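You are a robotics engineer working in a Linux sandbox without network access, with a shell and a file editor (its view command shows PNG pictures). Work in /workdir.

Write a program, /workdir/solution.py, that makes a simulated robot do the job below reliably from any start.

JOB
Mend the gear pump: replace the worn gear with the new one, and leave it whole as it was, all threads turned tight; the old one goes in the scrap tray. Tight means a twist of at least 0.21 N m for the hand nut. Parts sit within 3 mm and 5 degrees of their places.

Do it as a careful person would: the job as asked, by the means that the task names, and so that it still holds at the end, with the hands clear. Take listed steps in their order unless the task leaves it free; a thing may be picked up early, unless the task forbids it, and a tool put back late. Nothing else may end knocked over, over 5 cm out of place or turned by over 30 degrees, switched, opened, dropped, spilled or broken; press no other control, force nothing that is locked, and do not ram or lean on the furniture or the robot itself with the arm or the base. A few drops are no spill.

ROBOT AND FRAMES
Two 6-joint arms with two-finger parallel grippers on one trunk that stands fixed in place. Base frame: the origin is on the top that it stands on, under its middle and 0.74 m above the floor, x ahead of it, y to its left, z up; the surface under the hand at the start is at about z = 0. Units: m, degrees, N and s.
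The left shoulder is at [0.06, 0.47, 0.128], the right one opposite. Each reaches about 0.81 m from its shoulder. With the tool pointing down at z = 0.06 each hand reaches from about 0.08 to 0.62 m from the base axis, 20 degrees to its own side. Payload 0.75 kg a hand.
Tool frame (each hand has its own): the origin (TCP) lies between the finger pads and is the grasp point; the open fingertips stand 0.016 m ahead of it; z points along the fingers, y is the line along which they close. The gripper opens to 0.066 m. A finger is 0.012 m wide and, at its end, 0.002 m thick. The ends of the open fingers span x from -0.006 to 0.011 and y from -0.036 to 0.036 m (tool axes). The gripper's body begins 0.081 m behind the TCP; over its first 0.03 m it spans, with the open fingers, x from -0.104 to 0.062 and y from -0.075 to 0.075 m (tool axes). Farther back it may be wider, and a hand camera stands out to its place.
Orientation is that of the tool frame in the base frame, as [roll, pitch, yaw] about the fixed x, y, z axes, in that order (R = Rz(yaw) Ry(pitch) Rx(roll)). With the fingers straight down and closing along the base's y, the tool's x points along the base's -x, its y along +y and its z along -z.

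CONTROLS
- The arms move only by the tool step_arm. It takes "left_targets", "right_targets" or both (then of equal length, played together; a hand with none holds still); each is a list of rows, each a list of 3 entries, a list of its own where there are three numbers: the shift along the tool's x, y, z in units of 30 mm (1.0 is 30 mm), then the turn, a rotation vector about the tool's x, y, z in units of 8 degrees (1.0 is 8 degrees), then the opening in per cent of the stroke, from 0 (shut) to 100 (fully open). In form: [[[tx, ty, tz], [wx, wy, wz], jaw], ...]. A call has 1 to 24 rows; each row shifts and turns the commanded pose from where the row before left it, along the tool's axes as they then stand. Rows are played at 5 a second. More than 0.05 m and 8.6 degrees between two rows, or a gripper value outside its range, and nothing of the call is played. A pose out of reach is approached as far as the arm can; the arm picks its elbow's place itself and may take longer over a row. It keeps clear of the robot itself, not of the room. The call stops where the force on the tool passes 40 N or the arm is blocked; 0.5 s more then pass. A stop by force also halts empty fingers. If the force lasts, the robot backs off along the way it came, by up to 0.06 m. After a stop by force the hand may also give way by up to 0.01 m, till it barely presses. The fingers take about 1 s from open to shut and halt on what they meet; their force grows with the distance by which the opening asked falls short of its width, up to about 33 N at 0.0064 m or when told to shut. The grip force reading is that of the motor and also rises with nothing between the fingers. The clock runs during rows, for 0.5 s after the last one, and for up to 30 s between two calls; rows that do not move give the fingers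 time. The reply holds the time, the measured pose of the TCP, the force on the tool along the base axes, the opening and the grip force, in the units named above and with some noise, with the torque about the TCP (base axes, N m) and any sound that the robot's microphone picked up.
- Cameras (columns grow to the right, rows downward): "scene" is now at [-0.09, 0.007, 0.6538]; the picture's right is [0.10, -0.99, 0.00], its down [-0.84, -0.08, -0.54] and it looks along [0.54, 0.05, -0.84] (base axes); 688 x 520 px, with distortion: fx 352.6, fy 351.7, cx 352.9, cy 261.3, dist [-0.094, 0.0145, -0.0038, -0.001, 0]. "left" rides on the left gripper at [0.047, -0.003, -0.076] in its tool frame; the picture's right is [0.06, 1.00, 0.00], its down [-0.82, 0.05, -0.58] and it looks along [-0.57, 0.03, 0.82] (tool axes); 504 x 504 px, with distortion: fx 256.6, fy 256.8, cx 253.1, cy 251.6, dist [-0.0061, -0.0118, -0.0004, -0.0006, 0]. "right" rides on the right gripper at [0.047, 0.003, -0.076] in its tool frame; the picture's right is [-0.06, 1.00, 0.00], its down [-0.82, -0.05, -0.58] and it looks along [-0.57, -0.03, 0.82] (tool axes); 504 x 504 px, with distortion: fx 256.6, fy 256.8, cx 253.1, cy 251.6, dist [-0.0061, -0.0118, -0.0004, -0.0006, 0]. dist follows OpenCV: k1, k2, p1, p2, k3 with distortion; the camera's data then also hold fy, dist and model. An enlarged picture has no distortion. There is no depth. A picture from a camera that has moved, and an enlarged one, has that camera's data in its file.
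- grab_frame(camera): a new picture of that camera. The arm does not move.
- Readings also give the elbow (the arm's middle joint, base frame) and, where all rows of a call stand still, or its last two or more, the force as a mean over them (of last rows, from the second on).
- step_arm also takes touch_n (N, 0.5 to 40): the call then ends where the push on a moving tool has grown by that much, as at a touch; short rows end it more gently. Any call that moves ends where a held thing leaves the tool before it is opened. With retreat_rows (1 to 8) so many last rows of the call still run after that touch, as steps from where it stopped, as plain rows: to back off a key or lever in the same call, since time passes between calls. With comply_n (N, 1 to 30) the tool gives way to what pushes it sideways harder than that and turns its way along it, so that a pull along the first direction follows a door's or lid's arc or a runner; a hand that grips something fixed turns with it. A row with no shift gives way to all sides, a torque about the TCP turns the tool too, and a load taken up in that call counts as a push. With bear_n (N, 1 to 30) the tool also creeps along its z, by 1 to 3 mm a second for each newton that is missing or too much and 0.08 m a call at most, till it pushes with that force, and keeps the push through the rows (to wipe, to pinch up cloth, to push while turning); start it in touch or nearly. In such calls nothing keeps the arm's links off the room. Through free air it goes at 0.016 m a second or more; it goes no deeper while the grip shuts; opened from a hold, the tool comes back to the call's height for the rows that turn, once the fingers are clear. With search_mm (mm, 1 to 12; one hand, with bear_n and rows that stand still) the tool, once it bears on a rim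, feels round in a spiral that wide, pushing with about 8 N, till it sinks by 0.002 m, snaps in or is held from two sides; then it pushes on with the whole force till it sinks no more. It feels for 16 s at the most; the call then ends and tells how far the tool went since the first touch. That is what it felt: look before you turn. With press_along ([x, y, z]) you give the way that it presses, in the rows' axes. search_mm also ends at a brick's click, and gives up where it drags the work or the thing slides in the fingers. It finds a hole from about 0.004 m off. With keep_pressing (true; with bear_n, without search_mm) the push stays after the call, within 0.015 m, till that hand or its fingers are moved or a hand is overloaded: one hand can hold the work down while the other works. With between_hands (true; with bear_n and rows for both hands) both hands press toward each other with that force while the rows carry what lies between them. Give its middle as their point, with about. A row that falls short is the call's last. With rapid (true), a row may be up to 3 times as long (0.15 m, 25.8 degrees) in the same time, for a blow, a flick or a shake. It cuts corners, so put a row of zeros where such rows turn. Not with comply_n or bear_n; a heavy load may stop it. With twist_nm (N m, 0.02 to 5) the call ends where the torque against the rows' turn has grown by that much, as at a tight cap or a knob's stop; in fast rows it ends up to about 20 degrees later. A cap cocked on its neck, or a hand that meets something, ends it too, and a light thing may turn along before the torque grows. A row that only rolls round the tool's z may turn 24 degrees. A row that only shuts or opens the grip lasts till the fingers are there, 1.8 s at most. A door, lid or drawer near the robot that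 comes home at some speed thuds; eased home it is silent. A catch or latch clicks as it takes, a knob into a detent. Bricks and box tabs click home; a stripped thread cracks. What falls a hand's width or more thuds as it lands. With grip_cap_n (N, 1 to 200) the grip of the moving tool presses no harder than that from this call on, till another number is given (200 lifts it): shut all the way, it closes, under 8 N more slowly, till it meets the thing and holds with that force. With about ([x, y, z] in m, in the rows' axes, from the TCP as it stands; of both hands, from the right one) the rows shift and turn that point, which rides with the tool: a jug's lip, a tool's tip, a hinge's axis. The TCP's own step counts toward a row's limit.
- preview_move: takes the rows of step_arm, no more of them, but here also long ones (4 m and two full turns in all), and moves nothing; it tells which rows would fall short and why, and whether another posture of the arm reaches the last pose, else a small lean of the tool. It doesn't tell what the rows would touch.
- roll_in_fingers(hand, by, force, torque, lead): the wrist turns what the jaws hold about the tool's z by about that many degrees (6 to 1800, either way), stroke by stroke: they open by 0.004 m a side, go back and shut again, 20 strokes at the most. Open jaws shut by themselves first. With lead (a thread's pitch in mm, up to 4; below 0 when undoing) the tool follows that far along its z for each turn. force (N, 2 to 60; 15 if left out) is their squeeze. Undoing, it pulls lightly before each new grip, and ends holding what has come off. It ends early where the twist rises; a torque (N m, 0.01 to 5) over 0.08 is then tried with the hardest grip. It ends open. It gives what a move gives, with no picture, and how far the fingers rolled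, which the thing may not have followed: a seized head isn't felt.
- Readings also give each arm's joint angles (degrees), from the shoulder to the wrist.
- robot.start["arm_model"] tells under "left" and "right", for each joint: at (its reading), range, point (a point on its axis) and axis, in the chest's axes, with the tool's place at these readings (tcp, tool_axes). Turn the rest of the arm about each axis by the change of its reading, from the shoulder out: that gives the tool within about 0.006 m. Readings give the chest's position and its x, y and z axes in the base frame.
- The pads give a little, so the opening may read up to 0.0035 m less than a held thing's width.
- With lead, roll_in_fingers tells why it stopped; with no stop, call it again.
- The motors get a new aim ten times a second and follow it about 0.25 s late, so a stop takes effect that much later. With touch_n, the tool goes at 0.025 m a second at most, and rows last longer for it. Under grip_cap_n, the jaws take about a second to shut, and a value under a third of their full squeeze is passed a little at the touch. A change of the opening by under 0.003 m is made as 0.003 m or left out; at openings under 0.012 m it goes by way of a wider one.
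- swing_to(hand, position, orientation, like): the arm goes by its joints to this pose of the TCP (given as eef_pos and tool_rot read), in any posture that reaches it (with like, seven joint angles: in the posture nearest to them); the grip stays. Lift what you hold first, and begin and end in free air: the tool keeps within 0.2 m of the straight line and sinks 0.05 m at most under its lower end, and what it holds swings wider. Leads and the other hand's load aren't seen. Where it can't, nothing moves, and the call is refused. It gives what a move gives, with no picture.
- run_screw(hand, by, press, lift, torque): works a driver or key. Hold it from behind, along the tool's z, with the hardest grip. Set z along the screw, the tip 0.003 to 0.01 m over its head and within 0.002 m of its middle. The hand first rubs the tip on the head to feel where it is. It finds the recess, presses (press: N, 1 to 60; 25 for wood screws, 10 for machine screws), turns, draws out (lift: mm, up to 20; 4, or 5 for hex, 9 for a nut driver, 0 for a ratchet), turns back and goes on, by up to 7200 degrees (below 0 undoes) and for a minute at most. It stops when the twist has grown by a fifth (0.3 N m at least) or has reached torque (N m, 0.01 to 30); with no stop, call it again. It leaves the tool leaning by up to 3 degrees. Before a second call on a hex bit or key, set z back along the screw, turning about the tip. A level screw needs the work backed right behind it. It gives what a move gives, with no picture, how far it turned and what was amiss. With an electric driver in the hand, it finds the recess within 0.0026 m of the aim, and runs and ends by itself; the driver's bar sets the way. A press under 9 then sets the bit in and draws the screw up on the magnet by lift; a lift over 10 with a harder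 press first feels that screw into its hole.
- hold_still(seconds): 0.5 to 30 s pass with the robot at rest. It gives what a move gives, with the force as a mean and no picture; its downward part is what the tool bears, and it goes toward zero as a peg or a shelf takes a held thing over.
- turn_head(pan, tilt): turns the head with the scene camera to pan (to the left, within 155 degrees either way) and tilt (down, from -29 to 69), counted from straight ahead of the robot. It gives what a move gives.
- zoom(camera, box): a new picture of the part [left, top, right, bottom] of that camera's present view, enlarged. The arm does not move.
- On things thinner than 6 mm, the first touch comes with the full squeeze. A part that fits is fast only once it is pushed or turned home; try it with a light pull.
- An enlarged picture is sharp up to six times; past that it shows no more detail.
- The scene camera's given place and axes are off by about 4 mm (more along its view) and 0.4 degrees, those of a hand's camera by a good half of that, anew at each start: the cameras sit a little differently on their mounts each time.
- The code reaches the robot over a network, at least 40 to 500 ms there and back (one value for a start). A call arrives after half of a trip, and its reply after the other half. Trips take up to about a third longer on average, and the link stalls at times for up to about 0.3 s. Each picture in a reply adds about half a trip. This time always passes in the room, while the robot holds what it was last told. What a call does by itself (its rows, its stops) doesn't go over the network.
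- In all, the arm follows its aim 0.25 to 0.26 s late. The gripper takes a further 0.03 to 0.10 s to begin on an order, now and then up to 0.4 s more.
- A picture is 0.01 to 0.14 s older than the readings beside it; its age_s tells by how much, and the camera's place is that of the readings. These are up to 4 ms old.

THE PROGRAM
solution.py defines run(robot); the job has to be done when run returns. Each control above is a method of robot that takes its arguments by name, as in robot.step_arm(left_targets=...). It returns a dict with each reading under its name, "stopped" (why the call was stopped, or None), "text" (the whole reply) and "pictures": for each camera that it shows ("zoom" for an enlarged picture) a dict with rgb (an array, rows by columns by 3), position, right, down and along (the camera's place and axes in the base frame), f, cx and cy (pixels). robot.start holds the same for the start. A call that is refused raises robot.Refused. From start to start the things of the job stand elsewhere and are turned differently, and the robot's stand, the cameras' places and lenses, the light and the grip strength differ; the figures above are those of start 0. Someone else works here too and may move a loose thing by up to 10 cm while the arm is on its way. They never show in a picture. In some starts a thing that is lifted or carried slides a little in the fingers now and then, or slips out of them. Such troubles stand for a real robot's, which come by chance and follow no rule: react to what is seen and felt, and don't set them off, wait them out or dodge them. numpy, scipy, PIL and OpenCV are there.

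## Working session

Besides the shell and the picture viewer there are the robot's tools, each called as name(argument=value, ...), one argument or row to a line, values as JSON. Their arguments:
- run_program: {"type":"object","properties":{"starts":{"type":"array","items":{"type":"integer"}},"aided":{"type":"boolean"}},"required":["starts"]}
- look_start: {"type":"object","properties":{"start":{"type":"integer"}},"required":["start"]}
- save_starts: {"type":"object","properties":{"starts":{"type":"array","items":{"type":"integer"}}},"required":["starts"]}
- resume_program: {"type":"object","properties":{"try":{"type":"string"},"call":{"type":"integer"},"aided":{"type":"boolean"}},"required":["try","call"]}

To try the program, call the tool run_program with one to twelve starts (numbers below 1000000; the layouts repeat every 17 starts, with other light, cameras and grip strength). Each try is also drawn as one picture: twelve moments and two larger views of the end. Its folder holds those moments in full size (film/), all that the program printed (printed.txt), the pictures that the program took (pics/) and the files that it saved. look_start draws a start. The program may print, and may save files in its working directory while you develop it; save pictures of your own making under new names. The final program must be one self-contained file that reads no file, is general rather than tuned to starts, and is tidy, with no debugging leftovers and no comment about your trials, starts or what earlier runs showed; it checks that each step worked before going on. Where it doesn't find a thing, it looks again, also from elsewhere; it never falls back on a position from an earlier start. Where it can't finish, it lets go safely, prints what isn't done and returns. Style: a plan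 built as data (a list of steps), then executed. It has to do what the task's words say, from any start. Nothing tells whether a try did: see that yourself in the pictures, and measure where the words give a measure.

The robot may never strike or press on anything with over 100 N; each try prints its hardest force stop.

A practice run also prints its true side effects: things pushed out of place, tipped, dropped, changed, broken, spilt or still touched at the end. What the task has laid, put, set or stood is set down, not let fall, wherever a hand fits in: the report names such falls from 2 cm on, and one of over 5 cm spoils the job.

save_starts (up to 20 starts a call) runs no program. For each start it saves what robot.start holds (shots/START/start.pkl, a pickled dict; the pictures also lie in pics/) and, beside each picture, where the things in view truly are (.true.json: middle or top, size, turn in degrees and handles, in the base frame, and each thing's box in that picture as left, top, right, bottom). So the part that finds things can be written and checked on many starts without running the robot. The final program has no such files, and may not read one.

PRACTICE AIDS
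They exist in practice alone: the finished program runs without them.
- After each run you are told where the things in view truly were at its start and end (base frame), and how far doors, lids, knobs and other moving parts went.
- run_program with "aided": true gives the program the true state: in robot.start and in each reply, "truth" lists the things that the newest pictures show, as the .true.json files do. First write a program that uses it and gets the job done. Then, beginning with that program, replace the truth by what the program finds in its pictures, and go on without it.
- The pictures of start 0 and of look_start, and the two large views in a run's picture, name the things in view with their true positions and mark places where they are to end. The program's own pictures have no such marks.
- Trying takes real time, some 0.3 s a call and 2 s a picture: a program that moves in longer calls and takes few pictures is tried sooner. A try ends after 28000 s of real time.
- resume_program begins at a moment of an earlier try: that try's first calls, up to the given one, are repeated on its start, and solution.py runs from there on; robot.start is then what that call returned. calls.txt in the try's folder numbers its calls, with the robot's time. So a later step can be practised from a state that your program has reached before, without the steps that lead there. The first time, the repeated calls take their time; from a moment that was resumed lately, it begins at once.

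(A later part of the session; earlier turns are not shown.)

```bash
cd /workdir && sed -n 580,1120p solution.py
```

```text
# ----------------------------------------------------------------------------
# The arm: its readings are corrected by what its camera sees, and its commands
# lead each joint by that joint's friction.
# ----------------------------------------------------------------------------

JOINTS = [0, 1, 3, 4, 5, 6]
JOINT_STIFFNESS = 200  # N m per radian
WRIST_END = 165 * DEG


class Trouble(Exception):
    """A step did not come out as it should."""


class OutOfReach(Trouble):
    """The arm cannot take a pose."""


class Arm:
    def __init__(self, robot):
        self.robot = robot
        model = robot.start['arm_model']['left']
        chest = make_pose(robot.start['chest position'], np.transpose(robot.start['chest axes']))
        self.pivots = apply(chest, model['point'])[JOINTS]
        axes = np.array(model['axis'])[JOINTS] @ chest[:3, :3].T
        self.axes = axes / norm(axes)[:, None]
        self.model_angles = np.array(model['at'])[JOINTS] * DEG
        self.ranges = np.array(model['range'])[JOINTS] * DEG
        tool_axes = Rotation.from_matrix(np.transpose(model['tool_axes'])).as_matrix()
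        self.model_pose = chest @ make_pose(model['tcp'], tool_axes)
        self.wrist = apply(inv(self.model_pose), self.pivots[4])
        self.span = norm(np.diff(self.pivots[[1, 2, 4]], axis=0)).sum() - 15 * MM
        self.sightings = []
        self.usual_leads = np.array([[-0.25, -1.6, -0.65, -0.25, -0.35, -0.3],
                                     [0.25, 0.05, 0.05, 0.3, 0.3, 0.3]]) * DEG
        self.leads = self.usual_leads.copy()
        self.load = 0.0
        self.rows = []
        self.note(robot.start)
        self.jaw = min(self.opening, STROKE)
        self.anchor()

    def note(self, reply):
        self.reply = reply
        axes = Rotation.from_euler('xyz', reply['left_tool_rot'], degrees=True).as_matrix()
        self.reading = make_pose(reply['left_eef_pos'], axes)
        self.angles = np.array(reply['left_joint angles'])[JOINTS] * DEG
        self.opening = reply['left_opening']
        self.holding = self.opening > 3 * MM and reply['left_grasp_force'] > 8
        self.pull = -reply['left_contact_force'][2]
        self.torque = reply['left_moment'][2]

    def chain(self, angles):
        """The tool's pose at these joint angles, and the twist that each joint gives it."""
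        moved, lines = np.eye(4), []
        for pivot, axis, angle in zip(self.pivots, self.axes, angles - self.model_angles):
            lines.append((apply(moved, pivot), moved[:3, :3] @ axis))
            moved = moved @ shift(*pivot) @ turn(*axis * angle) @ shift(*-pivot)
        pose = moved @ self.model_pose
        pivots, axes = map(np.array, zip(*lines))
        pivots, axes = apply(inv(pose), pivots), axes @ pose[:3, :3]
        return pose, np.hstack([np.cross(pivots, axes), axes]).T

    def angles_for(self, reading):
        """The joint angles, near the present ones, at which the tool would read like this."""
        angles = self.angles
        goal = self.chain(angles)[0] @ inv(self.reading) @ reading
        for _ in range(25):
            pose, jacobian = self.chain(angles)
            step = np.linalg.lstsq(jacobian, to_twist(inv(pose) @ goal), rcond=1e-4)[0]
            angles = angles + step / max(1, np.abs(step).max() / 0.35)
            if np.abs(step).max() < 1e-5:
                break
        return wrap(angles)

    def error_at(self, angles):
        """The twist from the read to the true tool pose in this posture, with its covariance."""
        jacobian = self.chain(angles)[1]
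        information, pull = np.eye(6) / (3 * DEG) ** 2, np.zeros(6)
        apart = [norm((angles - posture) * [2, 1, 1, 1, 1, 0.03]) + 0.05 * abs(load - self.load)
                 for posture, load, _, _ in self.sightings]
        for rank, index in enumerate(np.argsort(apart)[:8]):
            offsets, certainty = self.sightings[index][2:]
            drift = (0.03 * DEG + 0.01 * apart[index]) ** 2 * (1 + rank)
            weight = np.linalg.solve(np.eye(6) + certainty * drift, certainty)
            information, pull = information + weight, pull + weight @ offsets
        covariance = np.linalg.inv(information)
        return jacobian @ covariance @ pull, jacobian @ covariance @ jacobian.T

    def learn(self, reading, true_pose, information):
        """Keeps a sighting of the tool's true pose as offsets of the joints."""
        angles = self.angles_for(reading)
        jacobian = self.chain(angles)[1]
        offsets = np.linalg.solve(jacobian, to_twist(inv(reading) @ true_pose))
        self.sightings.append((angles, self.load, offsets, jacobian.T @ information @ jacobian))

    @property
    def pose(self):
        """Where the tool truly is."""
        return self.reading @ from_twist(self.error_at(self.angles)[0])

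    def reading_for(self, pose):
        reading = pose
        for _ in range(2):
            reading = pose @ inv(from_twist(self.error_at(self.angles_for(reading))[0]))
        return reading

    def bearing(self, place):
        """The direction from the shoulder to a place."""
        return np.arctan2(*(place - self.pivots[0, :2])[::-1])

    def overstretched(self, pose):
        return norm(apply(pose, self.wrist) - self.pivots[1]) > self.span

    def eased(self, pose):
        """This pose of the tool, leaning outward about the fingertips if the arm is too short for it."""
        tips = level(apply(pose, [0, 0, TIP]), self.bearing(pose[:2, 3]))
        leaning = (tips @ turn(y=-lean * DEG) @ inv(tips) @ pose for lean in range(40))
        return next((each for each in leaning if not self.overstretched(each)), pose)

    def reaches(self, pose):
        angles = self.angles_for(pose)
        margin = np.minimum(angles - self.ranges[:, 0], self.ranges[:, 1] - angles).min()
        easy_wrist = abs(angles[3]) < 70 * DEG and angles[4] > 25 * DEG
        return (margin > 6 * DEG and easy_wrist and norm(pose[:2, 3] - self.pivots[0, :2]) > 0.12
                and norm(self.chain(angles)[0][:3, 3] - pose[:3, 3]) < 5 * MM and not self.overstretched(pose))

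    def led(self, reading, angles, urge=0):
        """The command for this reading, as each joint is urged on (1), back (-1) or not at all."""
        pose, jacobian = self.chain(angles)
        rest = self.leads.mean(0)
        lead = rest + np.abs(urge) * (np.where(urge > 0, self.leads[1], self.leads[0]) - rest)
        lead[:3] += pose[2, :3] @ jacobian[:3, :3] * self.load / JOINT_STIFFNESS
        return reading @ from_twist(jacobian @ lead)

    def anchor(self):
        """Gives the arm a command that is exactly known, which a stop leaves it without."""
        self.command, rest = self.reading, self.led(self.reading, self.angles)
        self.note(self.robot.swing_to(
            hand='left', position=rest[:3, 3].tolist(), like=self.reply['left_joint angles'],
            orientation=Rotation.from_matrix(rest[:3, :3]).as_euler('xyz', degrees=True).tolist()))
        self.command = rest

    def queue(self, pose, pace=25 * MM, roll=0.0, turn_pace=8 * DEG):
        """Adds rows that go straight to this command, rolling by about that angle."""
        start = self.command
        way, change = pose[:3, 3] - start[:3, 3], inv(start) @ pose
        roll += wrap(np.arctan2(change[1, 0] - change[0, 1], change[0, 0] + change[1, 1]) - roll)
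        lean = to_twist(change @ turn(z=-roll))[3:]
        count = np.ceil(max(norm(way) / pace, np.hypot(norm(lean), roll) / turn_pace, 1))
        for part in np.arange(1, count + 1) / count:
            pose = shift(*way * part) @ start @ turn(*lean * part) @ turn(z=roll * part)
            step = to_twist(inv(self.command) @ pose).round(9)
            self.rows.append([(step[:3] / 0.03).tolist(), (step[3:] / (8 * DEG)).tolist(),
                              float(np.clip(100 * self.jaw / STROKE, 0, 100))])
            self.command = pose

    def queue_rest(self, pose=None):
        """Adds a row after which the arm pushes no way where it is, or once it is in this pose."""
        self.queue(self.led(self.reading, self.angles) if pose is None else self.led(*self.aim(pose)[:2]))

    def queue_jaw(self, width):
        self.jaw = width
        self.queue(self.command)
        self.queue(self.command)

    def queue_roll(self, angle, pace=None):
        self.queue(self.command @ turn(z=angle), roll=angle, turn_pace=pace or 23.8 * DEG)

    def play(self, **options):
        """Plays the queued rows. Tells whether all were played; only an asked-for stop may end them."""
        rows, self.rows = self.rows, []
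        for first in range(0, len(rows), 24):
            self.note(self.robot.step_arm(left_targets=rows[first:first + 24], **options))
            stop, short = self.reply['stopped'], 'out of reach' in self.reply['text']
            if stop or short:
                self.anchor()
                if short:
                    raise OutOfReach('the arm could not follow')
                if 'asked' not in stop:
                    raise Trouble(stop)
                return False
        return True

    def aim(self, pose):
        """The reading and joint angles for a true pose, and the roll that leads there."""
        goal = self.eased(self.reading_for(self.eased(pose)))
        angles = self.angles_for(goal)
        if (angles < self.ranges[:, 0]).any() or (angles > self.ranges[:, 1]).any():
            raise OutOfReach('a pose is out of reach')
        return goal, angles, (angles - self.angles) @ [1, 0, 0, 0, 0, -1]

    def left_over(self, goal):
        twist = to_twist(inv(self.reading) @ goal)
        if norm(twist[:3]) > 20 * MM or norm(twist[3:]) > 6 * DEG:
            raise Trouble('the arm fell short of a pose')
        return twist

    def push(self, pose, pace=25 * MM, **options):
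        """One straight move to a true pose; it may end in touch with something."""
        goal, angles, roll = self.aim(pose)
        urge = np.clip((angles - self.angles) / (0.15 * DEG), -1, 1)
        if norm(goal[:3, 3] - self.reading[:3, 3]) > pace:
            self.queue(self.led(self.reading, self.angles, urge))
        self.queue(self.led(goal, angles, urge), pace, roll)
        return self.play(**options)

    def move(self, pose, pace=25 * MM, **options):
        """One straight move through free air. What is left over refines the leads."""
        goal, angles, _ = self.aim(pose)
        urge = np.clip((angles - self.angles) / (0.15 * DEG), -1, 1)
        if not self.push(pose, pace, **options):
            raise Trouble('the hand met something')
        left_over = np.linalg.solve(self.chain(self.angles)[1], self.left_over(goal))
        self.leads += 0.4 * np.clip(left_over, -0.3 * DEG, 0.3 * DEG) * np.array([1 - urge, 1 + urge]) / 2
        self.leads = np.clip(self.leads, self.usual_leads - 0.8 * DEG, self.usual_leads + 0.8 * DEG)

    def travel(self, pose, height):
        """Up to this height, across and down to within a few mm of a true pose."""
        goal, angles, roll = self.aim(pose)
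        rise, drop = (max(height - end[2, 3], 0) for end in (self.pose, pose))
        self.queue(self.eased(shift(z=rise) @ self.led(self.reading, self.angles)))
        self.queue(self.command)
        spin = self.angles[5] - angles[5]
        if abs(spin) > 40 * DEG:
            self.queue_roll(spin)
            roll -= spin
        end = self.led(goal, angles)
        self.queue(self.eased(shift(z=drop) @ end), 30 * MM, roll)
        self.queue(self.command)
        self.queue(end)
        self.play()
        self.left_over(goal)

    def miss(self, pose, ahead):
        """How far a point ahead of the TCP is from where this pose has it: sideways, up, tilted, turned."""
        off = to_twist(inv(pose @ shift(z=ahead)) @ self.pose @ shift(z=ahead))
        return np.array([norm(off[:2]), abs(off[2]), norm(off[3:5]), abs(off[5])])

    def settle(self, pose, within, tries=5, ahead=TIP):
        """Corrects until the tool is within so many mm and degrees of the pose."""
        for _ in range(tries):
            if (self.miss(pose, ahead) < np.multiply(within, [MM, MM, DEG, DEG])).all():
                return
            self.move(pose, 12 * MM)


# ----------------------------------------------------------------------------
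# The hand's camera
# ----------------------------------------------------------------------------

def adjoint(pose):
    """Carries twists from a frame with this pose into the frame that the pose is given in."""
    axes = pose[:3, :3]
    return np.block([[axes, np.cross(pose[:3, 3], axes.T).T], [np.zeros((3, 3)), axes]])


def box_around(view, points, margin, least):
    """A box with the picture's proportions that holds these points of the base frame."""
    pixels = np.clip(view.pixels_of(points), 0, view.size)
    low, high = pixels.min(0) - margin, pixels.max(0) + margin
    size = view.size * np.clip(((high - low) / view.size).max(), least, 0.98)
    corner = np.clip((low + high - size) / 2, 0, view.size - size)
    return [int(value) for value in np.r_[corner, corner + size]]


class HandCamera:
    DESIGN_PLACE = np.array([47.0, -2.9, -75.8]) * MM

    def __init__(self, robot, arm):
        self.robot, self.arm = robot, arm
        self.lens = View(robot.start['pictures']['left'])
        self.mount = make_pose(self.DESIGN_PLACE, (inv(arm.reading) @ self.lens.pose)[:3, :3])
        self.stated_mount = self.mount
        self.mat = np.zeros(3)
        self.stated_error = (self.lens.pose - arm.reading @ self.mount)[:3, 3]

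    def look(self, at=None):
        """A picture, enlarged on these points of the base frame if any are given."""
        if at is None:
            view = View(self.robot.grab_frame(camera='left')['pictures']['left'], self.mat)
        else:
            self.lens.pose = self.arm.pose @ self.mount
            box = box_around(self.lens, at, 14, 0.25)
            view = View(self.robot.zoom(camera='left', box=box)['pictures']['zoom'], self.mat)
        self.arm.reading = shift(*-self.stated_error) @ view.pose @ inv(self.stated_mount)
        view.pose = self.arm.pose @ self.mount
        fingers = Fingers(self.arm.opening)
        for side in (1, -1):
            outline = resample(fingers.place(fingers.SHADOW, side), MM)[0]
            cv2.fillPoly(view.blocked, [np.rint(view.project(apply(inv(self.mount), outline))).astype(np.int32)], 1)
        view.blocked = cv2.dilate(view.blocked, np.ones((9, 9)))
        return view

    def calibrate(self):
        """Finds the camera's true place on the hand from the outline of the open fingers."""
        fingers = [Fingers(self.arm.opening)]
        ends = np.vstack([points for points, _ in fingers[0].edges(None)])
        view = self.look(apply(self.arm.pose, np.vstack([ends * 1.2, ends + [0.01, 0, 0]])))
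        view.blocked[:] = 0
        guess = inv(self.stated_mount)
        start = best_alignment(view, fingers, [shift(z=z * MM) @ guess for z in range(-10, 11, 2)], 45)[1]
        fit = fit_edges(view, fingers, guess, spread(3, 3, 0.15, 0.15), reaches=(5, 3, 2, 1.5, 1), start=start)
        if fit.support > 0.85:
            self.mount = inv(fit.pose)
        return fit.support > 0.85

    def doubt(self, pose):
        """The covariance of where a thing that truly has this pose will appear."""
        into_thing = adjoint(inv(pose) @ self.arm.pose)
        doubt = 4 * self.arm.error_at(self.arm.angles)[1] + spread(0.5, 0.5, 0.15, 0.15)
        return into_thing @ doubt @ into_thing.T

    def adopt(self, view, pump_pose, fit):
        """Corrects the arm's readings by where the pump appears in this picture."""
        view.pose = pump_pose @ inv(fit.pose)
        tool = view.pose @ inv(self.mount)
        into_pump = adjoint(inv(pump_pose) @ tool)
        self.arm.learn(self.arm.reading, tool, into_pump.T @ fit.information @ into_pump / 4)


# ----------------------------------------------------------------------------
# The loose things
# ----------------------------------------------------------------------------

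PITCH = 1.25 * MM
THREAD = 8 * MM  # how far a nut rises until it is off its thread
TRAY_FLOOR = 4 * MM
PLATE_END = 42 * MM  # how far from a plate's middle its sides are still straight under the fingers
PINCH = 30 * MM  # how far from its middle the cover is taken to turn it over
NARROW = 14 * MM  # the opening with which a plate is shoved
FALLEN = 25 * DEG  # a nut or gear that leans more has fallen over
ASLANT = 5 * DEG  # a plate that leans more lies on something
YAWS = np.arange(0, 360, 15) * DEG


@dataclass(eq=False)
class Thing:
    shape: list
    colour: Colour
    size: float              # of its patch of colour
    period: float            # the turn after which it looks the same; 0 if it is round
    hold: tuple              # how far behind its middle the TCP goes, and how high the fingertips
    width: float = 0.0       # between the fingers
    weight: float = 0.0
    entry: float = 0.0       # how far over its home it first meets the pump
    rests: tuple = (0,)      # the tilts, in degrees, at which it can be let go
    home: np.ndarray = None  # in the pump's frame
    pose: np.ndarray = None  # as last known, in the base frame
    fallen: bool = False     # when it was last found; it is then taken across its body
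    shunned: list = field(default_factory=list)  # the tool's poses from which it could not be seen or reached
    tried: Counter = field(default_factory=Counter)  # the means used on it since it was last well in hand

    @property
    def height(self):
        return max(solid.top for solid in self.shape)

    @property
    def middle(self):
        """The height of the middle of its body."""
        return (self.shape[0].bottom + self.shape[0].top) / 2

    @property
    def centre(self):
        return apply(self.pose, [0, 0, self.middle])

    @property
    def is_plate(self):
        return self.period == np.pi and self.home is not None

    @property
    def topples(self):
        return len(self.rests) > 1

    @property
    def overturned(self):
        return self.shape is COVER and self.pose[2, 2] < 0

    @property
    def aslant(self):
        return self.is_plate and tilt_of(self.face_up(self.pose)) > ASLANT

    @property
    def proof(self):
        """The share of its edges that a picture must show."""
        return 0.8 if self.is_plate else 0.68

    @property
    def jaw(self):
        """The opening with which to reach round it."""
        if self.fallen:
            return 2 * self.shape[0].corner + 13 * MM
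        return STROKE if self.is_plate else self.width + (14 if self.period else 7) * MM

    def jaw_at(self, tool):
        """The same for this pose of the tool, which matters once it has fallen."""
        if not self.fallen:
            return self.jaw
        corners = corners_of(self.shape, inv(tool) @ self.pose)
        return min(2 * np.abs(corners[corners[:, 2] < TIP + 2 * MM, 1]).max(initial=0) + 13 * MM, STROKE)

    def resting(self, place, azimuth=0.0, tilt=0.0, spin=0.0):
        """Its pose on a floor at this place, with its top leaning toward azimuth."""
        pose = turn(z=azimuth) @ turn(y=tilt) @ turn(z=spin) @ shift(z=-self.middle)
        return shift(*place) @ shift(z=-corners_of(self.shape, pose)[:, 2].min()) @ pose

    def restings(self, place):
        """The ways in which it may have come to lie at this place; but for the cover, either face may be up."""
        ways = [(0, 0)] + [(180, 0)] * (self.shape is COVER)
        if self.is_plate:
            ways += [(tilt, 0) for tilt in range(15, 61, 15)]
        if self.is_plate or self.topples:
            ways += [(tilt, 90 * self.is_plate) for tilt in range(15, 91, 15)]
        return [self.resting(place, azimuth, tilt * DEG, spin * DEG)
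                for tilt, spin in ways for azimuth in np.arange(0, 360, 10) * DEG]

    def askew(self, seat):
        """The ways in which it may have jammed on falling back toward this seat."""
        middle = seat @ shift(z=self.middle + self.entry / 2)
        return [middle @ turn(*np.multiply((np.cos(way), np.sin(way)), ring * 12 * DEG)) @ shift(z=-self.middle)
                for ring in range(1, 5 if self.topples else 3) for way in np.arange(0, 360, 60 / ring) * DEG]

    def turned(self, pose):
        """This pose at all turns that look different."""
        return [pose @ turn(z=yaw - self.period / 2) for yaw in np.arange(0, self.period or DEG, 4.5 * DEG)]

    def flipped(self, pose):
        """This pose with the two faces of the body exchanged."""
        return pose @ shift(z=self.middle) @ turn(x=np.pi) @ shift(z=-self.middle)

    def face_up(self, pose):
        return pose if pose[2, 2] >= 0 else self.flipped(pose)

    def facing(self, pose, yaw):
        """Of the poses that look just like this one, that which is turned nearest to yaw."""
        off = wrap(yaw - yaw_of(pose))
        return pose @ turn(z=np.round(off / self.period) * self.period if self.period else off)

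    def grasp(self, pose, yaw):
        """The tool's pose on this thing as it stands so, with the camera's side toward about yaw.

        The tool leans with a plate that lies aslant; lengthwise, only part of the way if that is steep.
        """
        behind = shift(x=-self.hold[0], z=-TIP)
        if self.is_plate:
            pose = self.facing(self.face_up(pose), yaw)
            yaw, pitch = yaw_of(pose), np.arcsin(pose[2, 0])
            if tilt_of(pose) > ASLANT:
                steep = turn(y=pitch - np.clip(pitch, -25 * DEG, 25 * DEG))
                return pose @ shift(z=self.middle) @ steep @ downward((0, 0, self.hold[1] - self.middle)) @ behind
        return downward(apply(pose, [0, 0, self.hold[1]]), yaw) @ behind

    def grasps_from_above(self, pose):
        return [self.grasp(pose, yaw) for yaw in YAWS]

    def grasps(self):
        """The tool's poses on it. If it has fallen, some lean the same way, so as to turn it up."""
        if self.aslant:
            return self.grasps_along(0)
        if not self.fallen:
            return self.grasps_from_above(self.pose)
        tilt, floor = tilt_of(self.pose), corners_of(self.shape, self.pose)[:, 2].min()
        leans = [(yaw, lean * min(tilt / 90, DEG)) for yaw, most in [(0, 50), (np.pi, 40)]
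                 for lean in range(10, most + 1, 10)]
        point = self.centre if tilt > 60 * DEG else apply(self.pose, [0, 0, self.hold[1] + 7 * MM])
        tools = []
        for azimuth in YAWS if tilt > 165 * DEG else [np.arctan2(self.pose[1, 2], self.pose[0, 2])]:
            for yaw, lean in leans + [(yaw, 0) for yaw in YAWS]:
                tool = level(point, azimuth) @ turn(y=lean) @ downward((0, 0, TIP - 7 * MM), yaw) @ shift(x=-4 * MM)
                tips = apply(tool, finger_points(self.jaw))[:, 2].min()
                tools.append(shift(z=max(floor + 3 * MM - tips, 0)) @ tool)
        return tools

    def grasps_along(self, *places, asides=(0, 0.5, -0.5, 1, -1)):
        """Grasps of a plate at these distances from its middle; in some, one finger is close by its side."""
        play = (STROKE - self.width) / 2 - 2.5 * MM
        return [self.grasp(self.pose @ shift(x, aside * play), yaw_of(self.pose) + yaw)
                for yaw in (0, np.pi) for x in places for aside in asides]

    def side_grasps(self):
        """Grasps of a plate that may be near an end, and so are fit only to slide it."""
        return self.grasps_along(PLATE_END, -PLATE_END, 0)

    def shoves(self):
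        """The tool's poses behind each side of a plate, from which it can be pushed along the tool's x."""
        corners, tools = corners_of(self.shape[:1], self.pose), []
        for yaw in yaw_of(self.pose) + YAWS[::6]:
            out = apply(inv(level(self.centre, yaw)), corners)[:, 0]
            height = max(corners[out > out.max() - 3 * MM, 2].mean() - 8 * MM, 3.5 * MM)
            place = level((*self.centre[:2], height + TIP), yaw) @ shift(x=out.max() + 18 * MM)
            tools += [place @ downward((0, 0, 0), way) @ shift(x=-4 * MM) for way in (0, np.pi)]
        return tools

    def pinches(self):
        """Grasps of a plate in which it can swing."""
        return self.grasps_along(PINCH, -PINCH, asides=[0])

    def somersault(self, pinch):
        """The tool's poses that hang a plate up, swing it past upright and lay it back in its place, other face up."""
        hinge = shift(x=self.hold[0], z=TIP - 3.5 * MM)
        held = (pinch @ hinge)[:3, 3]
        end, outward = self.shape[0].core[0] + self.shape[0].corner, held[:2] - self.centre[:2]
        floor = level((*self.centre[:2], held[2] - self.height + self.middle), np.arctan2(outward[1], outward[0]))
        length = end + PINCH
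        path = [(PINCH, 50 * MM, 0), (end - 10 * MM, length + 12 * MM, 0), (end - 20 * MM, length + 12 * MM, 40)]
        path += [(end - length * np.sin(angle * DEG), length * np.cos(angle * DEG) + self.middle, lean)
                 for angle, lean in [(20, 40), (40, 30), (60, 18), (75, 8), (87, 0)]]
        facing = downward((0, 0, 0), yaw_of(pinch) - yaw_of(floor))
        return [floor @ shift(x, 0, z) @ turn(y=-lean * DEG) @ facing @ inv(hinge) for x, z, lean in path]

    def footprint(self):
        """Points under it and under the open fingers round it, in its own frame."""
        if self.fallen:
            return np.vstack([lifted(cylinder(size, (0, 0)).rim[0][::4], 0) for size in (20, 40, 60)])
        rim = lifted(self.shape[0].rim[0][::4], 0)
        fingers = [(x, side * (self.jaw / 2 + 9 * MM), 0) for x in (-8 * MM, 8 * MM) for side in (1, -1)]
        return np.vstack([rim, rim * [1, 0, 1], fingers])


def loose_things():
    def nut(x):
        return Thing(NUT, BLACK, 0.029, 0, (0, 9 * MM), 28.4 * MM, 0.4, STUD_TOP - 0.075,
                     rests=(0, 18, 90, 106), home=shift(x * MM, 0, 0.075))

    def plate(shape, colour, width, weight, z):
        return Thing(shape, colour, 0.06, np.pi, (3.5 * MM, 2 * MM), width * MM, weight, STUD_TOP - z, home=shift(z=z))

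    def gear(colour):
        return Thing(GEAR, colour, 0.036, 36 * DEG, (3.5 * MM, 35.5 * MM), 12 * MM, 1.2, 25 * MM, rests=(0, 50, 90))

    return {'left nut': nut(STUDS[0]), 'right nut': nut(STUDS[1]),
            'cover': plate(COVER, STEEL, 53.8, 4.3, 0.066),
            'bearing plate': plate(BEARING_PLATE, BRONZE, 50.8, 4.5, 0.056),
            'wear plate': plate(WEAR_PLATE, WHITE, 47.9, 0.6, 0.048),
            'drive gear': gear(STEEL), 'worn gear': gear(BROWN), 'new gear': gear(BRASS),
            'tray': Thing(TRAY, RED, 0.11, np.pi, (0, 40 * MM), 12 * MM)}


# ----------------------------------------------------------------------------
# The bench: what is known of the things, and the ways to look for them
```

```bash
cd /workdir && sed -n 1117,1635p solution.py
```

```text
# ----------------------------------------------------------------------------
# The bench: what is known of the things, and the ways to look for them
# ----------------------------------------------------------------------------

EASY_YAW = 75 * DEG  # here the gripper's long back points away from the leaflet
OPEN_AIR = np.array([0.23, 0.27])  # here the hand can turn all round without meeting the robot
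LEAFLET_LEAN = 0.3


class Bench:
    def __init__(self, robot, arm):
        self.robot, self.arm = robot, arm
        self.eye = HandCamera(robot, arm)
        self.scene = View(robot.start['pictures']['scene'])
        self.things = loose_things()
        self.pump = None
        self.leaflet_gap = None  # over the area: how far it is to the foot of the leaflet
        self.bare = None  # over the area: where there was nothing but the mat at the last overview
        self.ever_bare = np.zeros(AREA.shape[:2], bool)  # the same at any overview: nothing fixed stands there
        self.held = None
        self.grip = None  # the held thing's pose in the tool's frame

    def solids(self, *but):
        """The shape and pose of all that is known."""
        if self.held:
            self.held.pose = self.arm.pose @ self.grip
        known = [(thing.shape, thing.pose) for thing in self.things.values() if thing not in but]
        return [(shape, pose) for shape, pose in known + [(PUMP, self.pump)] * (PUMP not in but) if pose is not None]

    def alike(self, thing):
        """The other known things of its colour."""
        return [other for other in self.things.values()
                if other.colour is thing.colour and other is not thing and other.pose is not None]

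    def hiding(self, view, but):
        return [(shape, inv(view.pose) @ pose) for shape, pose in self.solids(but)]

    def relief(self, but):
        """How high the floor is over the area: the mat, or the top of what a thing can lie on."""
        heights = np.zeros(AREA.shape[:2])
        for shape, pose in self.solids(but, self.held, *(thing for thing in self.things.values() if thing.topples)):
            for solid in shape:
                corners = corners_of([solid], pose)
                top = TRAY_FLOOR if shape is TRAY else corners[:, 2].max()
                heights = np.maximum(heights, top * covered(corners))
        return heights

    def room_for(self, tool, jaw, but):
        """How far the hand, coming down, stays from all that is known, and its body from all that may be there."""
        robot = [(ROBOT_POST, np.eye(4)), (ARM_FOOT, shift(*self.arm.pivots[0, :2]))]
        body = apply(tool, HAND_BODY)
        hand = np.vstack([body] + [apply(shift(z=z * MM) @ tool, finger_points(jaw)) for z in (0, 12, 24, 36)])
        leaflet = value_at(self.leaflet_gap, hand) + LEAFLET_LEAN * hand[:, 2] - 10 * MM
        below = body[:, 2] - np.where(value_at(self.bare, body), 10 * MM, 35 * MM)
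        return min(clearance(hand, self.solids(but, self.held) + robot), leaflet.min(), below.min())

    def grips(self, thing):
        return self.arm.holding if thing.fallen else abs(self.arm.opening - thing.width) < 3.5 * MM

    def in_pump(self, thing):
        """Whether the thing is on its studs or in its pocket, or right over them."""
        return (thing.home is not None and thing.pose is not None
                and norm((self.pump @ thing.home - thing.pose)[:2, 3]) < 6 * MM)

    def raised(self, thing):
        return (thing.pose - self.pump @ thing.home)[2, 3]

    def is_seated(self, thing):
        """Whether the thing rests in its place; a nut, on its thread."""
        return (self.in_pump(thing) and tilt_of(thing.pose) < 4 * DEG
                and self.raised(thing) < (THREAD + 3.5 * MM if thing.shape is NUT else 2.5 * MM))

    def is_aside(self, thing):
        """Whether the thing is off the pump; a plate must also lie flat, and not in the tray."""
        under = corners_of(thing.shape, thing.pose) * [1, 1, 0]
        awkward = thing.is_plate and (thing.aslant or self.is_in_tray(thing))
        return clearance(under, [(PUMP[:1], self.pump)]) > 0 and not awkward

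    def holds_well(self):
        """Whether the held thing is fit to be put in place as it sits in the fingers."""
        return not self.held.fallen and tilt_of(turn(x=np.pi) @ self.grip) < 35 * DEG

    def is_in_tray(self, thing):
        tray = self.things['tray']
        return tray.pose is not None and (np.abs(apply(inv(tray.pose), thing.centre)[:2]) < tray.shape[0].core).all()

    def room_on(self, thing, tool, jaw):
        """The room for the hand at a thing; fingers that lean with a plate may also meet the mat."""
        over_mat = 2 * (apply(tool, finger_points(jaw))[:, 2].min() + MM)
        return min(self.room_for(tool, jaw, thing), over_mat if thing.aslant else np.inf)

    def means_for(self, plate):
        """Whether a plate is best lifted, slid or shoved, going by the room for the hand and by what was tried."""
        def cost(means, drawback, tools, jaw):
            room = max((self.room_on(plate, tool, jaw) for tool in tools if self.arm.reaches(tool)), default=-1)
            return drawback + 12 * plate.tried[means] - 6 * min(room / MM, 4)

        if corners_of(plate.shape, plate.pose)[:, 2].min() > 25 * MM:
            return 'lift'
        return min([('lift', 0, plate.grasps(), STROKE), ('slide', 15, plate.side_grasps(), STROKE),
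                    ('shove', 30, plate.shoves(), NARROW)], key=lambda option: cost(*option))[0]

    def worth_of(self, slide, plate, tool, jaw):
        """How freely a plate and the hand make this slide over the mat, and how much room it then has."""
        steps = [shift(*slide * part) for part in np.linspace(0.2, 1, 5)]
        swept = np.vstack([corners_of(plate.shape, step @ plate.pose) for step in steps])
        passing = [min(self.room_for(step @ tool, jaw, plate) for step in steps)]
        for shape, pose in self.solids(plate):
            outside = shape is TRAY and not self.is_in_tray(plate)
            passing.append(clearance(swept, [(FULL_TRAY if outside else shape, pose)]))
        pose = plate.resting((*(plate.centre + slide)[:2], 0), yaw_of(plate.pose))
        rooms = (max(self.room_for(plate.grasp(pose, yaw_of(pose) + yaw), STROKE, plate) for yaw in (0, np.pi)),
                 value_at(depth_in(self.ever_bare), apply(pose, plate.footprint())).min())
        return 5 * np.minimum(passing, 3 * MM).sum() + np.minimum(rooms, 10 * MM) @ [1, 0.5] - 0.05 * norm(slide)

    def way_out(self, plate):
        """The best slide for a hemmed-in plate, as the hand now grips it."""
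        slides = [apply(turn(z=yaw), [length * MM, 0, 0]) for length in (20, 35, 55, 80)
                  for yaw in yaw_of(plate.pose) + YAWS[::2]]
        return max(slides, key=lambda slide: self.worth_of(slide, plate, self.arm.pose, STROKE))

    def best_shove(self, plate):
        """The tool's pose and its slide that best free a plate. One that stands steeply is pushed over."""
        def worth(tool, slide):
            across = abs(plate.pose[:3, 2] @ slide) / norm(slide)
            repeats = sum(norm((tool - other)[:3, 3]) < 15 * MM for other in plate.shunned)
            return (self.worth_of(slide, plate, tool, NARROW) + 5 * min(self.room_for(tool, NARROW, plate), 3 * MM)
                    + (30 * across ** 4 - 20 * repeats - abs(wrap(yaw_of(tool) - EASY_YAW))) * MM)

        options = [(tool, tool[:3, 0] * np.sign((plate.centre - tool[:3, 3]) @ tool[:3, 0]) * length * MM)
                   for tool in plate.shoves() if self.arm.reaches(tool) for length in (40, 70, 100)]
        if not options:
            raise OutOfReach('a plate is out of reach')
        return max(options, key=lambda option: worth(*option))

    def roomy_pinches(self, cover):
        """The grasps of an overturned cover from which there is room to turn it over where it lies."""
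        def works(pinch):
            return all(self.room_for(tool, STROKE, cover) > 2 * MM and self.arm.reaches(tool)
                       for tool in [pinch, *cover.somersault(pinch)])

        return [] if cover.aslant else list(filter(works, cover.pinches()))

    def travel(self, tool):
        """Takes the tool there, with what it holds higher than the pump, and round any cramped place."""
        arm, here = self.arm, self.arm.pose
        spin = arm.angles[5] - arm.aim(tool)[1][5]
        if norm((tool - here)[:2, 3]) < 12 * MM and abs(spin) < 20 * DEG:
            return arm.travel(tool, 0)
        lowest = apply(here, [0, 0, TIP])[2]
        if self.held:
            lowest = min(lowest, corners_of(self.held.shape, here @ self.grip)[:, 2].min())
        height = STUD_TOP + 18 * MM + here[2, 3] - lowest
        start, end = (shift(z=max(height - pose[2, 3], 0)) @ pose for pose in (here, tool))
        way = [pose for part in np.linspace(0.1, 0.9, 9)
               for pose in (start @ turn(z=spin * part), shift(*(start - end)[:3, 3] * part) @ end)]
        if min(self.room_for(pose, arm.opening, None) for pose in way) < 5 * MM:
            swing = arm.bearing(OPEN_AIR) - arm.bearing(here[:2, 3])
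            arm.travel(downward((*OPEN_AIR, start[2, 3]), yaw_of(here) + swing), height)
        arm.travel(tool, height)

    def yaw_at_pump(self, thing):
        """Where the camera's side goes: outward at a nut, to see past the cover, and inward at a gear."""
        return yaw_of(self.pump) + np.pi * (thing.home[0, 3] * (1 if thing.shape is GEAR else -1) > 0)

    def best_grasp(self, thing, tools):
        """The best of these poses of the tool on a thing, by room for the hand and ease for the wrist."""
        yaw = self.yaw_at_pump(thing) if self.in_pump(thing) else EASY_YAW

        def cost(tool):
            room = min(self.room_on(thing, tool, thing.jaw_at(tool)) / MM, 10)
            axis = thing.pose[:3, 2] @ tool[:3, :3] if thing.fallen else [0, 0, -1]
            askew = np.arccos(np.clip(-axis[2], -1, 1)) / (5 * DEG) + 10 * abs(axis[1])
            aside = abs(apply(inv(tool), thing.centre)[1]) / MM if thing.is_plate else 0
            failures = sum((np.abs(to_twist(inv(tool) @ other)) < 3 * [0.03] + 3 * [35 * DEG]).all()
                           for other in thing.shunned)
            return (wrap(yaw_of(tool) - yaw) / (90 * DEG)) ** 2 + askew + aside ** 2 / 2 + 12 * failures - 3 * room

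        for tool in sorted(tools, key=cost):
            if self.arm.reaches(tool):
                return tool
        raise OutOfReach('a thing is out of reach')

    # Pictures of the whole area

    def face_the_work(self):
        way = np.r_[AREA.mean((0, 1)), 0] - self.scene.pose[:3, 3]
        self.robot.turn_head(pan=np.arctan2(way[1], way[0]) / DEG, tilt=np.arctan2(-way[2], norm(way[:2])) / DEG)
        self.scene = View(self.robot.grab_frame(camera='scene')['pictures']['scene'])
        self.scene.mat = mat_tint(self.scene)
        paper = ndimage.binary_closing(PAPER.likeness(tints_over(self.scene, 0)) > 0.4, iterations=2)
        labels = ndimage.label(paper)[0]
        sheet = labels == np.bincount(labels[paper], minlength=2)[1:].argmax() + 1
        sheet = covered(AREA[sheet]) if sheet.sum() > 1200 else AREA[..., 0] > AREA[..., 0].max() - CELL
        self.leaflet_gap = ndimage.distance_transform_edt(~sheet) * CELL - depth_in(sheet)

    def look_down(self, at):
        """The scene camera's picture, enlarged on these points."""
        box = box_around(self.scene, at, 0, 1 / 6)
        return View(self.robot.zoom(camera='scene', box=box)['pictures']['zoom'], self.scene.mat)

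    def overview(self):
        """A picture of the whole area. A place is bare if the mat shows at it and through the air above it."""
        view = self.look_down(lifted(AREA[15:-45:20, 30:-20:20].reshape(-1, 2), 0))
        self.bare = np.all([ndimage.median_filter(MAT.likeness(tints_over(view, z * MM)), 3) > 0.25
                            for z in (0, 14, 28)], 0)
        self.ever_bare |= self.bare
        return view

    def lookouts(self, near):
        """Pictures of the area from one place after another."""
        yield self.overview()
        for aside in [(0, 0), (0.07, 0.1), (0.07, -0.1), (-0.1, -0.1), (0, 0.18)]:
            tool = downward((*near + aside, 0.22), np.pi / 2)
            roomy = self.room_for(tool, STROKE, None) > 30 * MM and value_at(self.leaflet_gap, tool[None, :3, 3]) > 0.06
            if roomy and self.arm.reaches(tool):
                with suppress(OutOfReach):
                    self.travel(tool)
                view = self.eye.look()
                view.mat = mat_tint(view)
                yield view
                yield self.overview()

    def spots_on(self, bare, thing):
        """The bare places and turns that have room for a thing and the fingers, nearest to the pump first."""
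        room = depth_in(bare)
        stride = 7 if thing.fallen else 2
        places = AREA[::stride, ::stride].reshape(-1, 2)
        places = places[(norm(places - self.arm.pivots[0, :2]) > 0.2) & (value_at(self.leaflet_gap, places) > 0.05)]
        far = np.maximum(norm(places - self.arm.pivots[0, :2]) - 0.46, 0)
        yaws = np.arange(-60, 300, 30) if thing.fallen else np.array([90, 60, 120, 30, 150] if thing.is_plate else [90])
        inland = np.minimum(value_at(depth_in(covered(AREA[self.bare])), places), norm(places) - 0.06)
        behind, across = places[:, 0] > self.pump[0, 3] + 0.03, places[:, 1] < 0.05
        distance = (norm(places - self.pump[:2, 3]) + 3 * np.maximum(0.15 - inland, 0) + 3 * far
                    + 0.1 * behind + 0.3 * across)
        options = []
        for yaw in yaws * DEG:
            least = value_at(room, places[:, None] + apply(turn(z=yaw), thing.footprint())[:, :2]).min(1)
            cost = distance - 15 * np.minimum(least, 20 * MM) + 0.02 * abs(yaw - np.pi / 2)
            options += [(cost[n], *places[n], yaw) for n in np.flatnonzero(least > 5 * MM)]
        return [((x, y, 0), yaw) for _, x, y, yaw in sorted(options)]

    def spot_for(self, bare, thing, grip):
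        """The best pose on a bare place that the hand can give a thing with this grip, as upright as may be."""
        back = -inv(grip)[:2, 2]
        spin = np.pi - np.arctan2(back[1], back[0]) if thing.fallen else 0
        spots = self.spots_on(bare, thing)
        for tilt in np.array(thing.rests if thing.fallen else [180 * thing.overturned]) * DEG:
            for place, yaw in spots:
                pose = thing.resting(place, yaw, tilt, spin)
                tool = pose @ inv(grip)
                if apply(tool, HAND_BODY)[:, 2].min() < 18 * MM:
                    break
                if self.room_for(tool, thing.jaw + 8 * MM, thing) > 8 * MM and self.arm.reaches(tool):
                    return pose

    def free_spot(self):
        """A pose on the mat for the held thing, which leaves room for the plates that are still to come off."""
        self.overview()
        bare = self.bare.copy()
        for shape, pose in self.solids(self.held):
            bare &= ~covered(corners_of(shape, pose))
        plates = [thing for thing in self.things.values() if thing.is_plate and self.in_pump(thing)]
        spare = bare.copy()
        for plate in [] if self.held.is_plate else plates:
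            spot = self.spot_for(spare, plate, inv(plate.grasp(np.eye(4), 0)))
            if spot is not None:
                spare &= ~covered(apply(spot, plate.footprint()))
        for places in (spare, bare):
            spot = self.spot_for(places, self.held, self.grip)
            if spot is not None:
                return spot
        raise Trouble('there is no free place on the mat')

    # The pump

    def whole_pump(self):
        stack = [Prism(113.5, 53.5, 10, (66, 75)), Prism(113.5, 48, 10, (48, 66), shows=''),
                 Prism(42, 22, 3, (75, 87), shows='')]
        return PUMP + stack + [cylinder(28.6, (75, 92.3), (x, 0)) for x in STUDS]

    def pump_in(self, view):
        """The closed pump's pose, going by its two nuts; None if this picture does not show it."""
        shape, fits = self.whole_pump(), []
        nuts = [place for place, _ in patches(view, BLACK, 0.029, 0.087)[:20]]
        for one, other in combinations(nuts, 2):
            way = (one - other) * np.sign(one[1] - other[1] or 1)
            if abs(norm(way) - (STUDS[0] - STUDS[1]) * MM) < 9 * MM:
                guess = level((*(one + other) / 2, 0), np.arctan2(way[1], way[0]))
                fits.append(find_shape(view, shape, [guess @ turn(z=k * DEG) for k in (0, -3, 3)], 8 * MM,
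                                       spread(8, 0.1, 0.3, 4), reaches=(3, 2, 1.5, 1.5)))
        best = max(fits, key=lambda fit: fit.support * (fit.count > 100), default=None)
        if best and best.support > 0.7 and best.count > 100:
            pose = view.pose @ best.pose
            return level((*pose[:2, 3], 0), yaw_of(pose))

    def first_bearings(self):
        """Looks at the closed pump from above. Tells whether it was there."""
        view = self.eye.look()
        self.eye.mat = mat_tint(view)
        guesses = [self.pump @ turn(z=k * DEG) for k in range(-9, 10, 3)]
        fit = find_shape(view, self.whole_pump(), guesses, 0.04, spread(20, 20, 5, 5),
                         reaches=(8, 8, 5, 5, 3, 2, 1.5))
        if fit.support > 0.8:
            self.eye.adopt(view, self.pump, fit)
        return fit.support > 0.8

    def take_bearings(self):
        """Corrects the arm's readings by a picture of the pump, if enough of it shows."""
        view = self.eye.look(corners_of(PUMP, self.pump))
        doubt, others = self.eye.doubt(self.pump), self.hiding(view, PUMP)
        fit = fit_edges(view, PUMP, inv(view.pose) @ self.pump, doubt, others)
        if fit.support < 0.75:
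            fit = find_shape(view, PUMP, [self.pump], 10 * MM, 4 * doubt, others)
        if fit.support > 0.75 and fit.count > 12:
            self.eye.adopt(view, self.pump, fit)

    # Single things

    def surroundings(self, thing, poses, slack):
        """Points round a thing that is within slack of one of these poses."""
        corners = np.vstack([corners_of(thing.shape, pose)[::4] for pose in poses])
        return np.vstack([corners + [x, y, 0] for x in (slack, -slack) for y in (slack, -slack)])

    def tints_on(self, view, thing, pose):
        """The colours that a picture has where the face of this thing's body would be."""
        body = thing.shape[0]
        face = lifted(body.rim[0] * 0.62, thing.middle + (body.top - thing.middle) * pose[2, 2])
        tints = view.tints(view.pixels_of(apply(pose, face))[None])[0]
        return tints[np.isfinite(tints[:, 0])]

    def accept(self, view, thing, fit, by_shape=1.0):
        """Notes the thing's pose if this fit shows it, and not its twin. Over by_shape, any colour will do."""
        pose = view.pose @ fit.pose
        tints = self.tints_on(view, thing, pose)
        coloured = len(tints) > 5 and np.percentile(thing.colour.likeness(tints), 70) > 0.3
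        twins = [other for shape, other in self.solids(thing) if shape is thing.shape]
        found = (fit.support > (thing.proof if coloured else by_shape) and fit.count > 25
                 and all(norm((twin - pose)[:3, 3]) > 15 * MM for twin in twins))
        if found:
            thing.pose = thing.facing(pose, yaw_of(thing.pose)) if thing.is_plate and thing.pose is not None else pose
            if thing.shape is COVER and thing is not self.held and not self.in_pump(thing):
                thing.pose = self.true_side_up(view, thing)
        return found

    def true_side_up(self, view, cover):
        """The cover's pose: it is overturned if there is room for the boss below it, and none shows on top."""
        upright = cover.face_up(cover.pose)
        boss = fit_edges(view, BOSS_TOP, inv(view.pose) @ upright, spread(0.7, 0.7, 0.5, 0.5),
                         reaches=(3, 2, 1.5), glare=0.7)
        room = corners_of(COVER, cover.flipped(upright))[:, 2].min() > -6 * MM
        return cover.flipped(upright) if room and boss.support < 0.45 else upright

    def recognise(self, thing, guesses, slack, doubt):
        """Looks for the thing within slack of these poses, through the hand's camera."""
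        view = self.eye.look(self.surroundings(thing, guesses, slack))
        fit = find_shape(view, thing.shape, guesses, slack, doubt, self.hiding(view, thing), glare=0.7)
        return self.accept(view, thing, fit, by_shape=thing.proof if thing.fallen else 0.85)

    def outlines_at(self, view, thing, place):
        """The likeliest ways, going by its colour, in which the thing lies at about this place."""
        rough = next(best_outlines(view, thing.shape, thing.colour, thing.restings(place)[::2], thing.size * 0.6))
        place = *apply(rough, [0, 0, thing.middle])[:2], place[2]
        return islice(best_outlines(view, thing.shape, thing.colour, thing.restings(place), thing.size * 0.3), 30)

    def identify(self, view, thing, guesses):
        """Looks in a picture for the thing, lying roughly in one of these ways. A nut or gear must show whole."""
        others, (body, *ends), fits = self.hiding(view, thing), thing.shape, []
        slack = thing.size / (2.5 if thing.is_plate else 5)

        def share(fit):
            return fit.count / len(edges_in(view, thing.shape, fit.pose, ())[0]) if thing.topples else fit.support

        def ends_shown(pose):
            return fit_edges(view, ends, pose, spread(0.3, 0.3, 0.3, 0.3), others + [([body], pose)],
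                             reaches=(2, 1.5)).evidence

        for guess in guesses:
            fits.append(find_shape(view, thing.shape, thing.turned(guess), slack, spread(6, 6, 6, 8), others,
                                   glare=0.7, reaches=(8, 8, 5, 5, 3, 2, 1.5)))
            if share(fits[-1]) > thing.proof + 0.07:
                break
        fit = max(fits, key=share)
        if thing.topples:
            pose = max(fit.pose, thing.flipped(fit.pose), key=ends_shown)
            fit = fit_edges(view, thing.shape, pose, spread(1, 1, 2, 2), others, glare=0.7, reaches=(3, 2, 1.5))
        return share(fit) > thing.proof + 0.02 and self.accept(view, thing, fit)

    def seen_in_pump(self, thing):
        """Measures how far a thing stands over its home; the hand is above it."""
        self.take_bearings()
        home = self.pump @ thing.home
        for heights in ([np.clip(self.raised(thing), 0, thing.entry)], np.arange(0, thing.entry + 3 * MM, 3 * MM)):
            guesses = [shift(z=z) @ home for z in heights]
            if thing.shape is GEAR:
                guesses = [pose for guess in guesses for pose in thing.turned(guess)]
            if self.recognise(thing, guesses, 2 * MM, spread(0.5, 3, 1.5, 3)):
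                return True
        return False

    def seen_near(self, thing, guesses, slack):
        tilt = 3 if thing.fallen or thing.aslant else 1.5
        return self.recognise(thing, guesses, slack, spread(slack / MM, 4, tilt, 5))

    def seen_again(self, thing):
        return self.in_pump(thing) and self.seen_in_pump(thing) or self.seen_near(thing, [thing.pose], 8 * MM)

    def hover_over(self, thing, pose):
        """Takes the hand to where its camera has a good view of a thing that stands so. Gives the grasp below."""
        if not self.held:
            self.arm.jaw = thing.jaw
        rise = thing.height - thing.hold[1] + (0.11 if self.held or thing.shape is TRAY else 0.04)
        tool = self.best_grasp(thing, thing.grasps_from_above(pose))
        self.travel(max((shift(z=rise + more) @ tool for more in np.arange(10) * 10 * MM),
                        key=lambda tool: min(self.room_for(tool, STROKE, thing), 10 * MM)))
        return tool

    def unexplained(self, view, thing, near):
        """The places, each on its floor, of the patches in a picture that may be the thing; the likeliest first."""
        eye, relief, found = view.pose[:3, 3], self.relief(thing), []
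        height = thing.shape[0].top * 0.7
        floors = np.arange(STUD_TOP, 0, -2 * MM)
        alike = [(other.shape, other.pose) for other in self.alike(thing)]
        for place, strength in patches(view, thing.colour, thing.size, height):
            ray = eye + np.outer((floors + height - eye[2]) / (height - eye[2]), np.r_[place, height] - eye)
            landed = value_at(relief, ray) > floors - 2 * MM
            for point in ray[landed & ~np.r_[False, landed[:-1]]]:
                if clearance(point[None], alike) > 3 * MM:
                    found.append((strength / (1 + (norm(point[:2] - near) / 0.15) ** 2), *point[:2]))
        places = np.array(sorted(found, reverse=True)).reshape(-1, 3)[:, 1:]
        places = places[(value_at(self.leaflet_gap, places) > 10 * MM) & (norm(places - near) < 0.32)]
        return [place for place in np.column_stack([places, value_at(relief, places)])
                if self.arm.reaches(downward(place + [0, 0, 0.06], EASY_YAW))]

    def take_stock(self):
        """Notes the pump's parts, and where the scene camera shows what else the hand must keep clear of."""
        for thing in self.things.values():
            thing.pose = None if thing.home is None else self.pump @ thing.home
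        for thing in self.things['tray'], self.things['new gear']:
            for place in self.unexplained(self.overview(), thing, self.pump[:2, 3])[:4]:
                view = self.look_down(self.surroundings(thing, thing.turned(thing.resting(place)), 20 * MM))
                if self.identify(view, thing, self.outlines_at(view, thing, place)):
                    break

    def revisit(self, thing):
        """Looks for the thing where it was last seen, or under where it was last held."""
        if self.in_pump(thing):
            self.hover_over(thing, self.pump @ thing.home @ shift(z=min(self.raised(thing), thing.entry)))
            return self.seen_in_pump(thing)
        place = *thing.centre[:2], value_at(self.relief(thing), thing.centre[None])[0]
        upright = thing.resting(place, yaw_of(thing.pose))
        if thing.topples and tilt_of(thing.pose) > FALLEN:
            return self.inspect(thing, np.array(place))
        if (thing.aslant or thing.overturned) and thing.centre[2] < STUD_TOP:
            self.hover_over(thing, level(thing.face_up(thing.pose)[:3, 3], yaw_of(thing.pose)))
            return self.seen_near(thing, [thing.pose], 15 * MM) or self.inspect(thing, np.array(place))
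        self.hover_over(thing, upright)
        return self.seen_near(thing, thing.turned(upright), 10 * MM + thing.size / 5)

    def inspect(self, thing, place):
        """Looks from above for the thing at about this place, however it lies."""
        if thing.home is not None and norm(place[:2] - (self.pump @ thing.home)[:2, 3]) < 25 * MM:
            before, thing.pose = thing.pose, self.pump @ thing.home
            if self.revisit(thing):
                return True
            view = self.eye.look(self.surroundings(thing, [thing.pose @ shift(z=thing.entry / 2)], 10 * MM))
            if self.identify(view, thing, thing.askew(thing.pose)):
                return True
            thing.pose = before
        upright = thing.resting(place, yaw_of(self.pump))
        tool = self.hover_over(thing, shift(z=40 * MM * thing.is_plate) @ upright)
        view = self.eye.look(self.surroundings(thing, thing.turned(upright), 25 * MM))
        found = any(self.identify(view, thing, self.outlines_at(view, thing, spot))
                    for spot in self.unexplained(view, thing, place[:2])[:2] + [place])
        thing.shunned += [] if found else [tool]
        return found

    def search(self, thing):
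        near, tried = (self.pump if thing.pose is None else thing.pose)[:2, 3], []
        for view in self.lookouts(near):
            places = self.unexplained(view, thing, near)
            for place in islice((new for new in places if all(norm(new - old) > 10 * MM for old in tried)), 3):
                tried.append(place)
                with suppress(OutOfReach):
                    if self.inspect(thing, place):
                        return True
        return False

    def locate(self, thing):
        """Ends with the hand over the thing and its pose freshly measured."""
        if not (thing.pose is not None and self.revisit(thing) or self.search(thing)):
            for twin in self.alike(thing):
                twin.pose = twin.pose if self.in_pump(twin) else None
            raise Trouble('a part is nowhere to be seen')
        thing.fallen = thing.topples and tilt_of(thing.pose) > FALLEN

    def measure_grip(self):
        """Measures how the held thing sits in the fingers. Tells whether it could."""
        thing = self.held
        if not self.arm.holding:
            raise Trouble('the fingers hold nothing')
        tool, pivot = self.arm.pose, shift(z=TIP - 4 * MM)
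        slides = [tool @ pivot @ turn(y=pitch * DEG) @ shift(z=z * MM) @ inv(pivot) @ self.grip
                  for pitch in range(-28, 29, 7) for z in (-3, 0, 3, 6)]
        tries = [([tool @ self.grip], 3 * MM, spread(1.5, 1, 2 if thing.period else 0.2, 3)),
                 (slides, 10 * MM, spread(6, 2, 4, 3))]
        if thing.fallen:
            tries[0] = (thing.turned(tool @ self.grip), 5 * MM, spread(4, 4, 4, 5))
        found = self.grips(thing) and any(self.recognise(thing, *each) for each in tries)
        if found:
            self.grip = inv(self.arm.pose) @ thing.pose
        return found

    def check_grip(self):
        if not self.measure_grip():
            raise Trouble('the held part is not where it should be')
```

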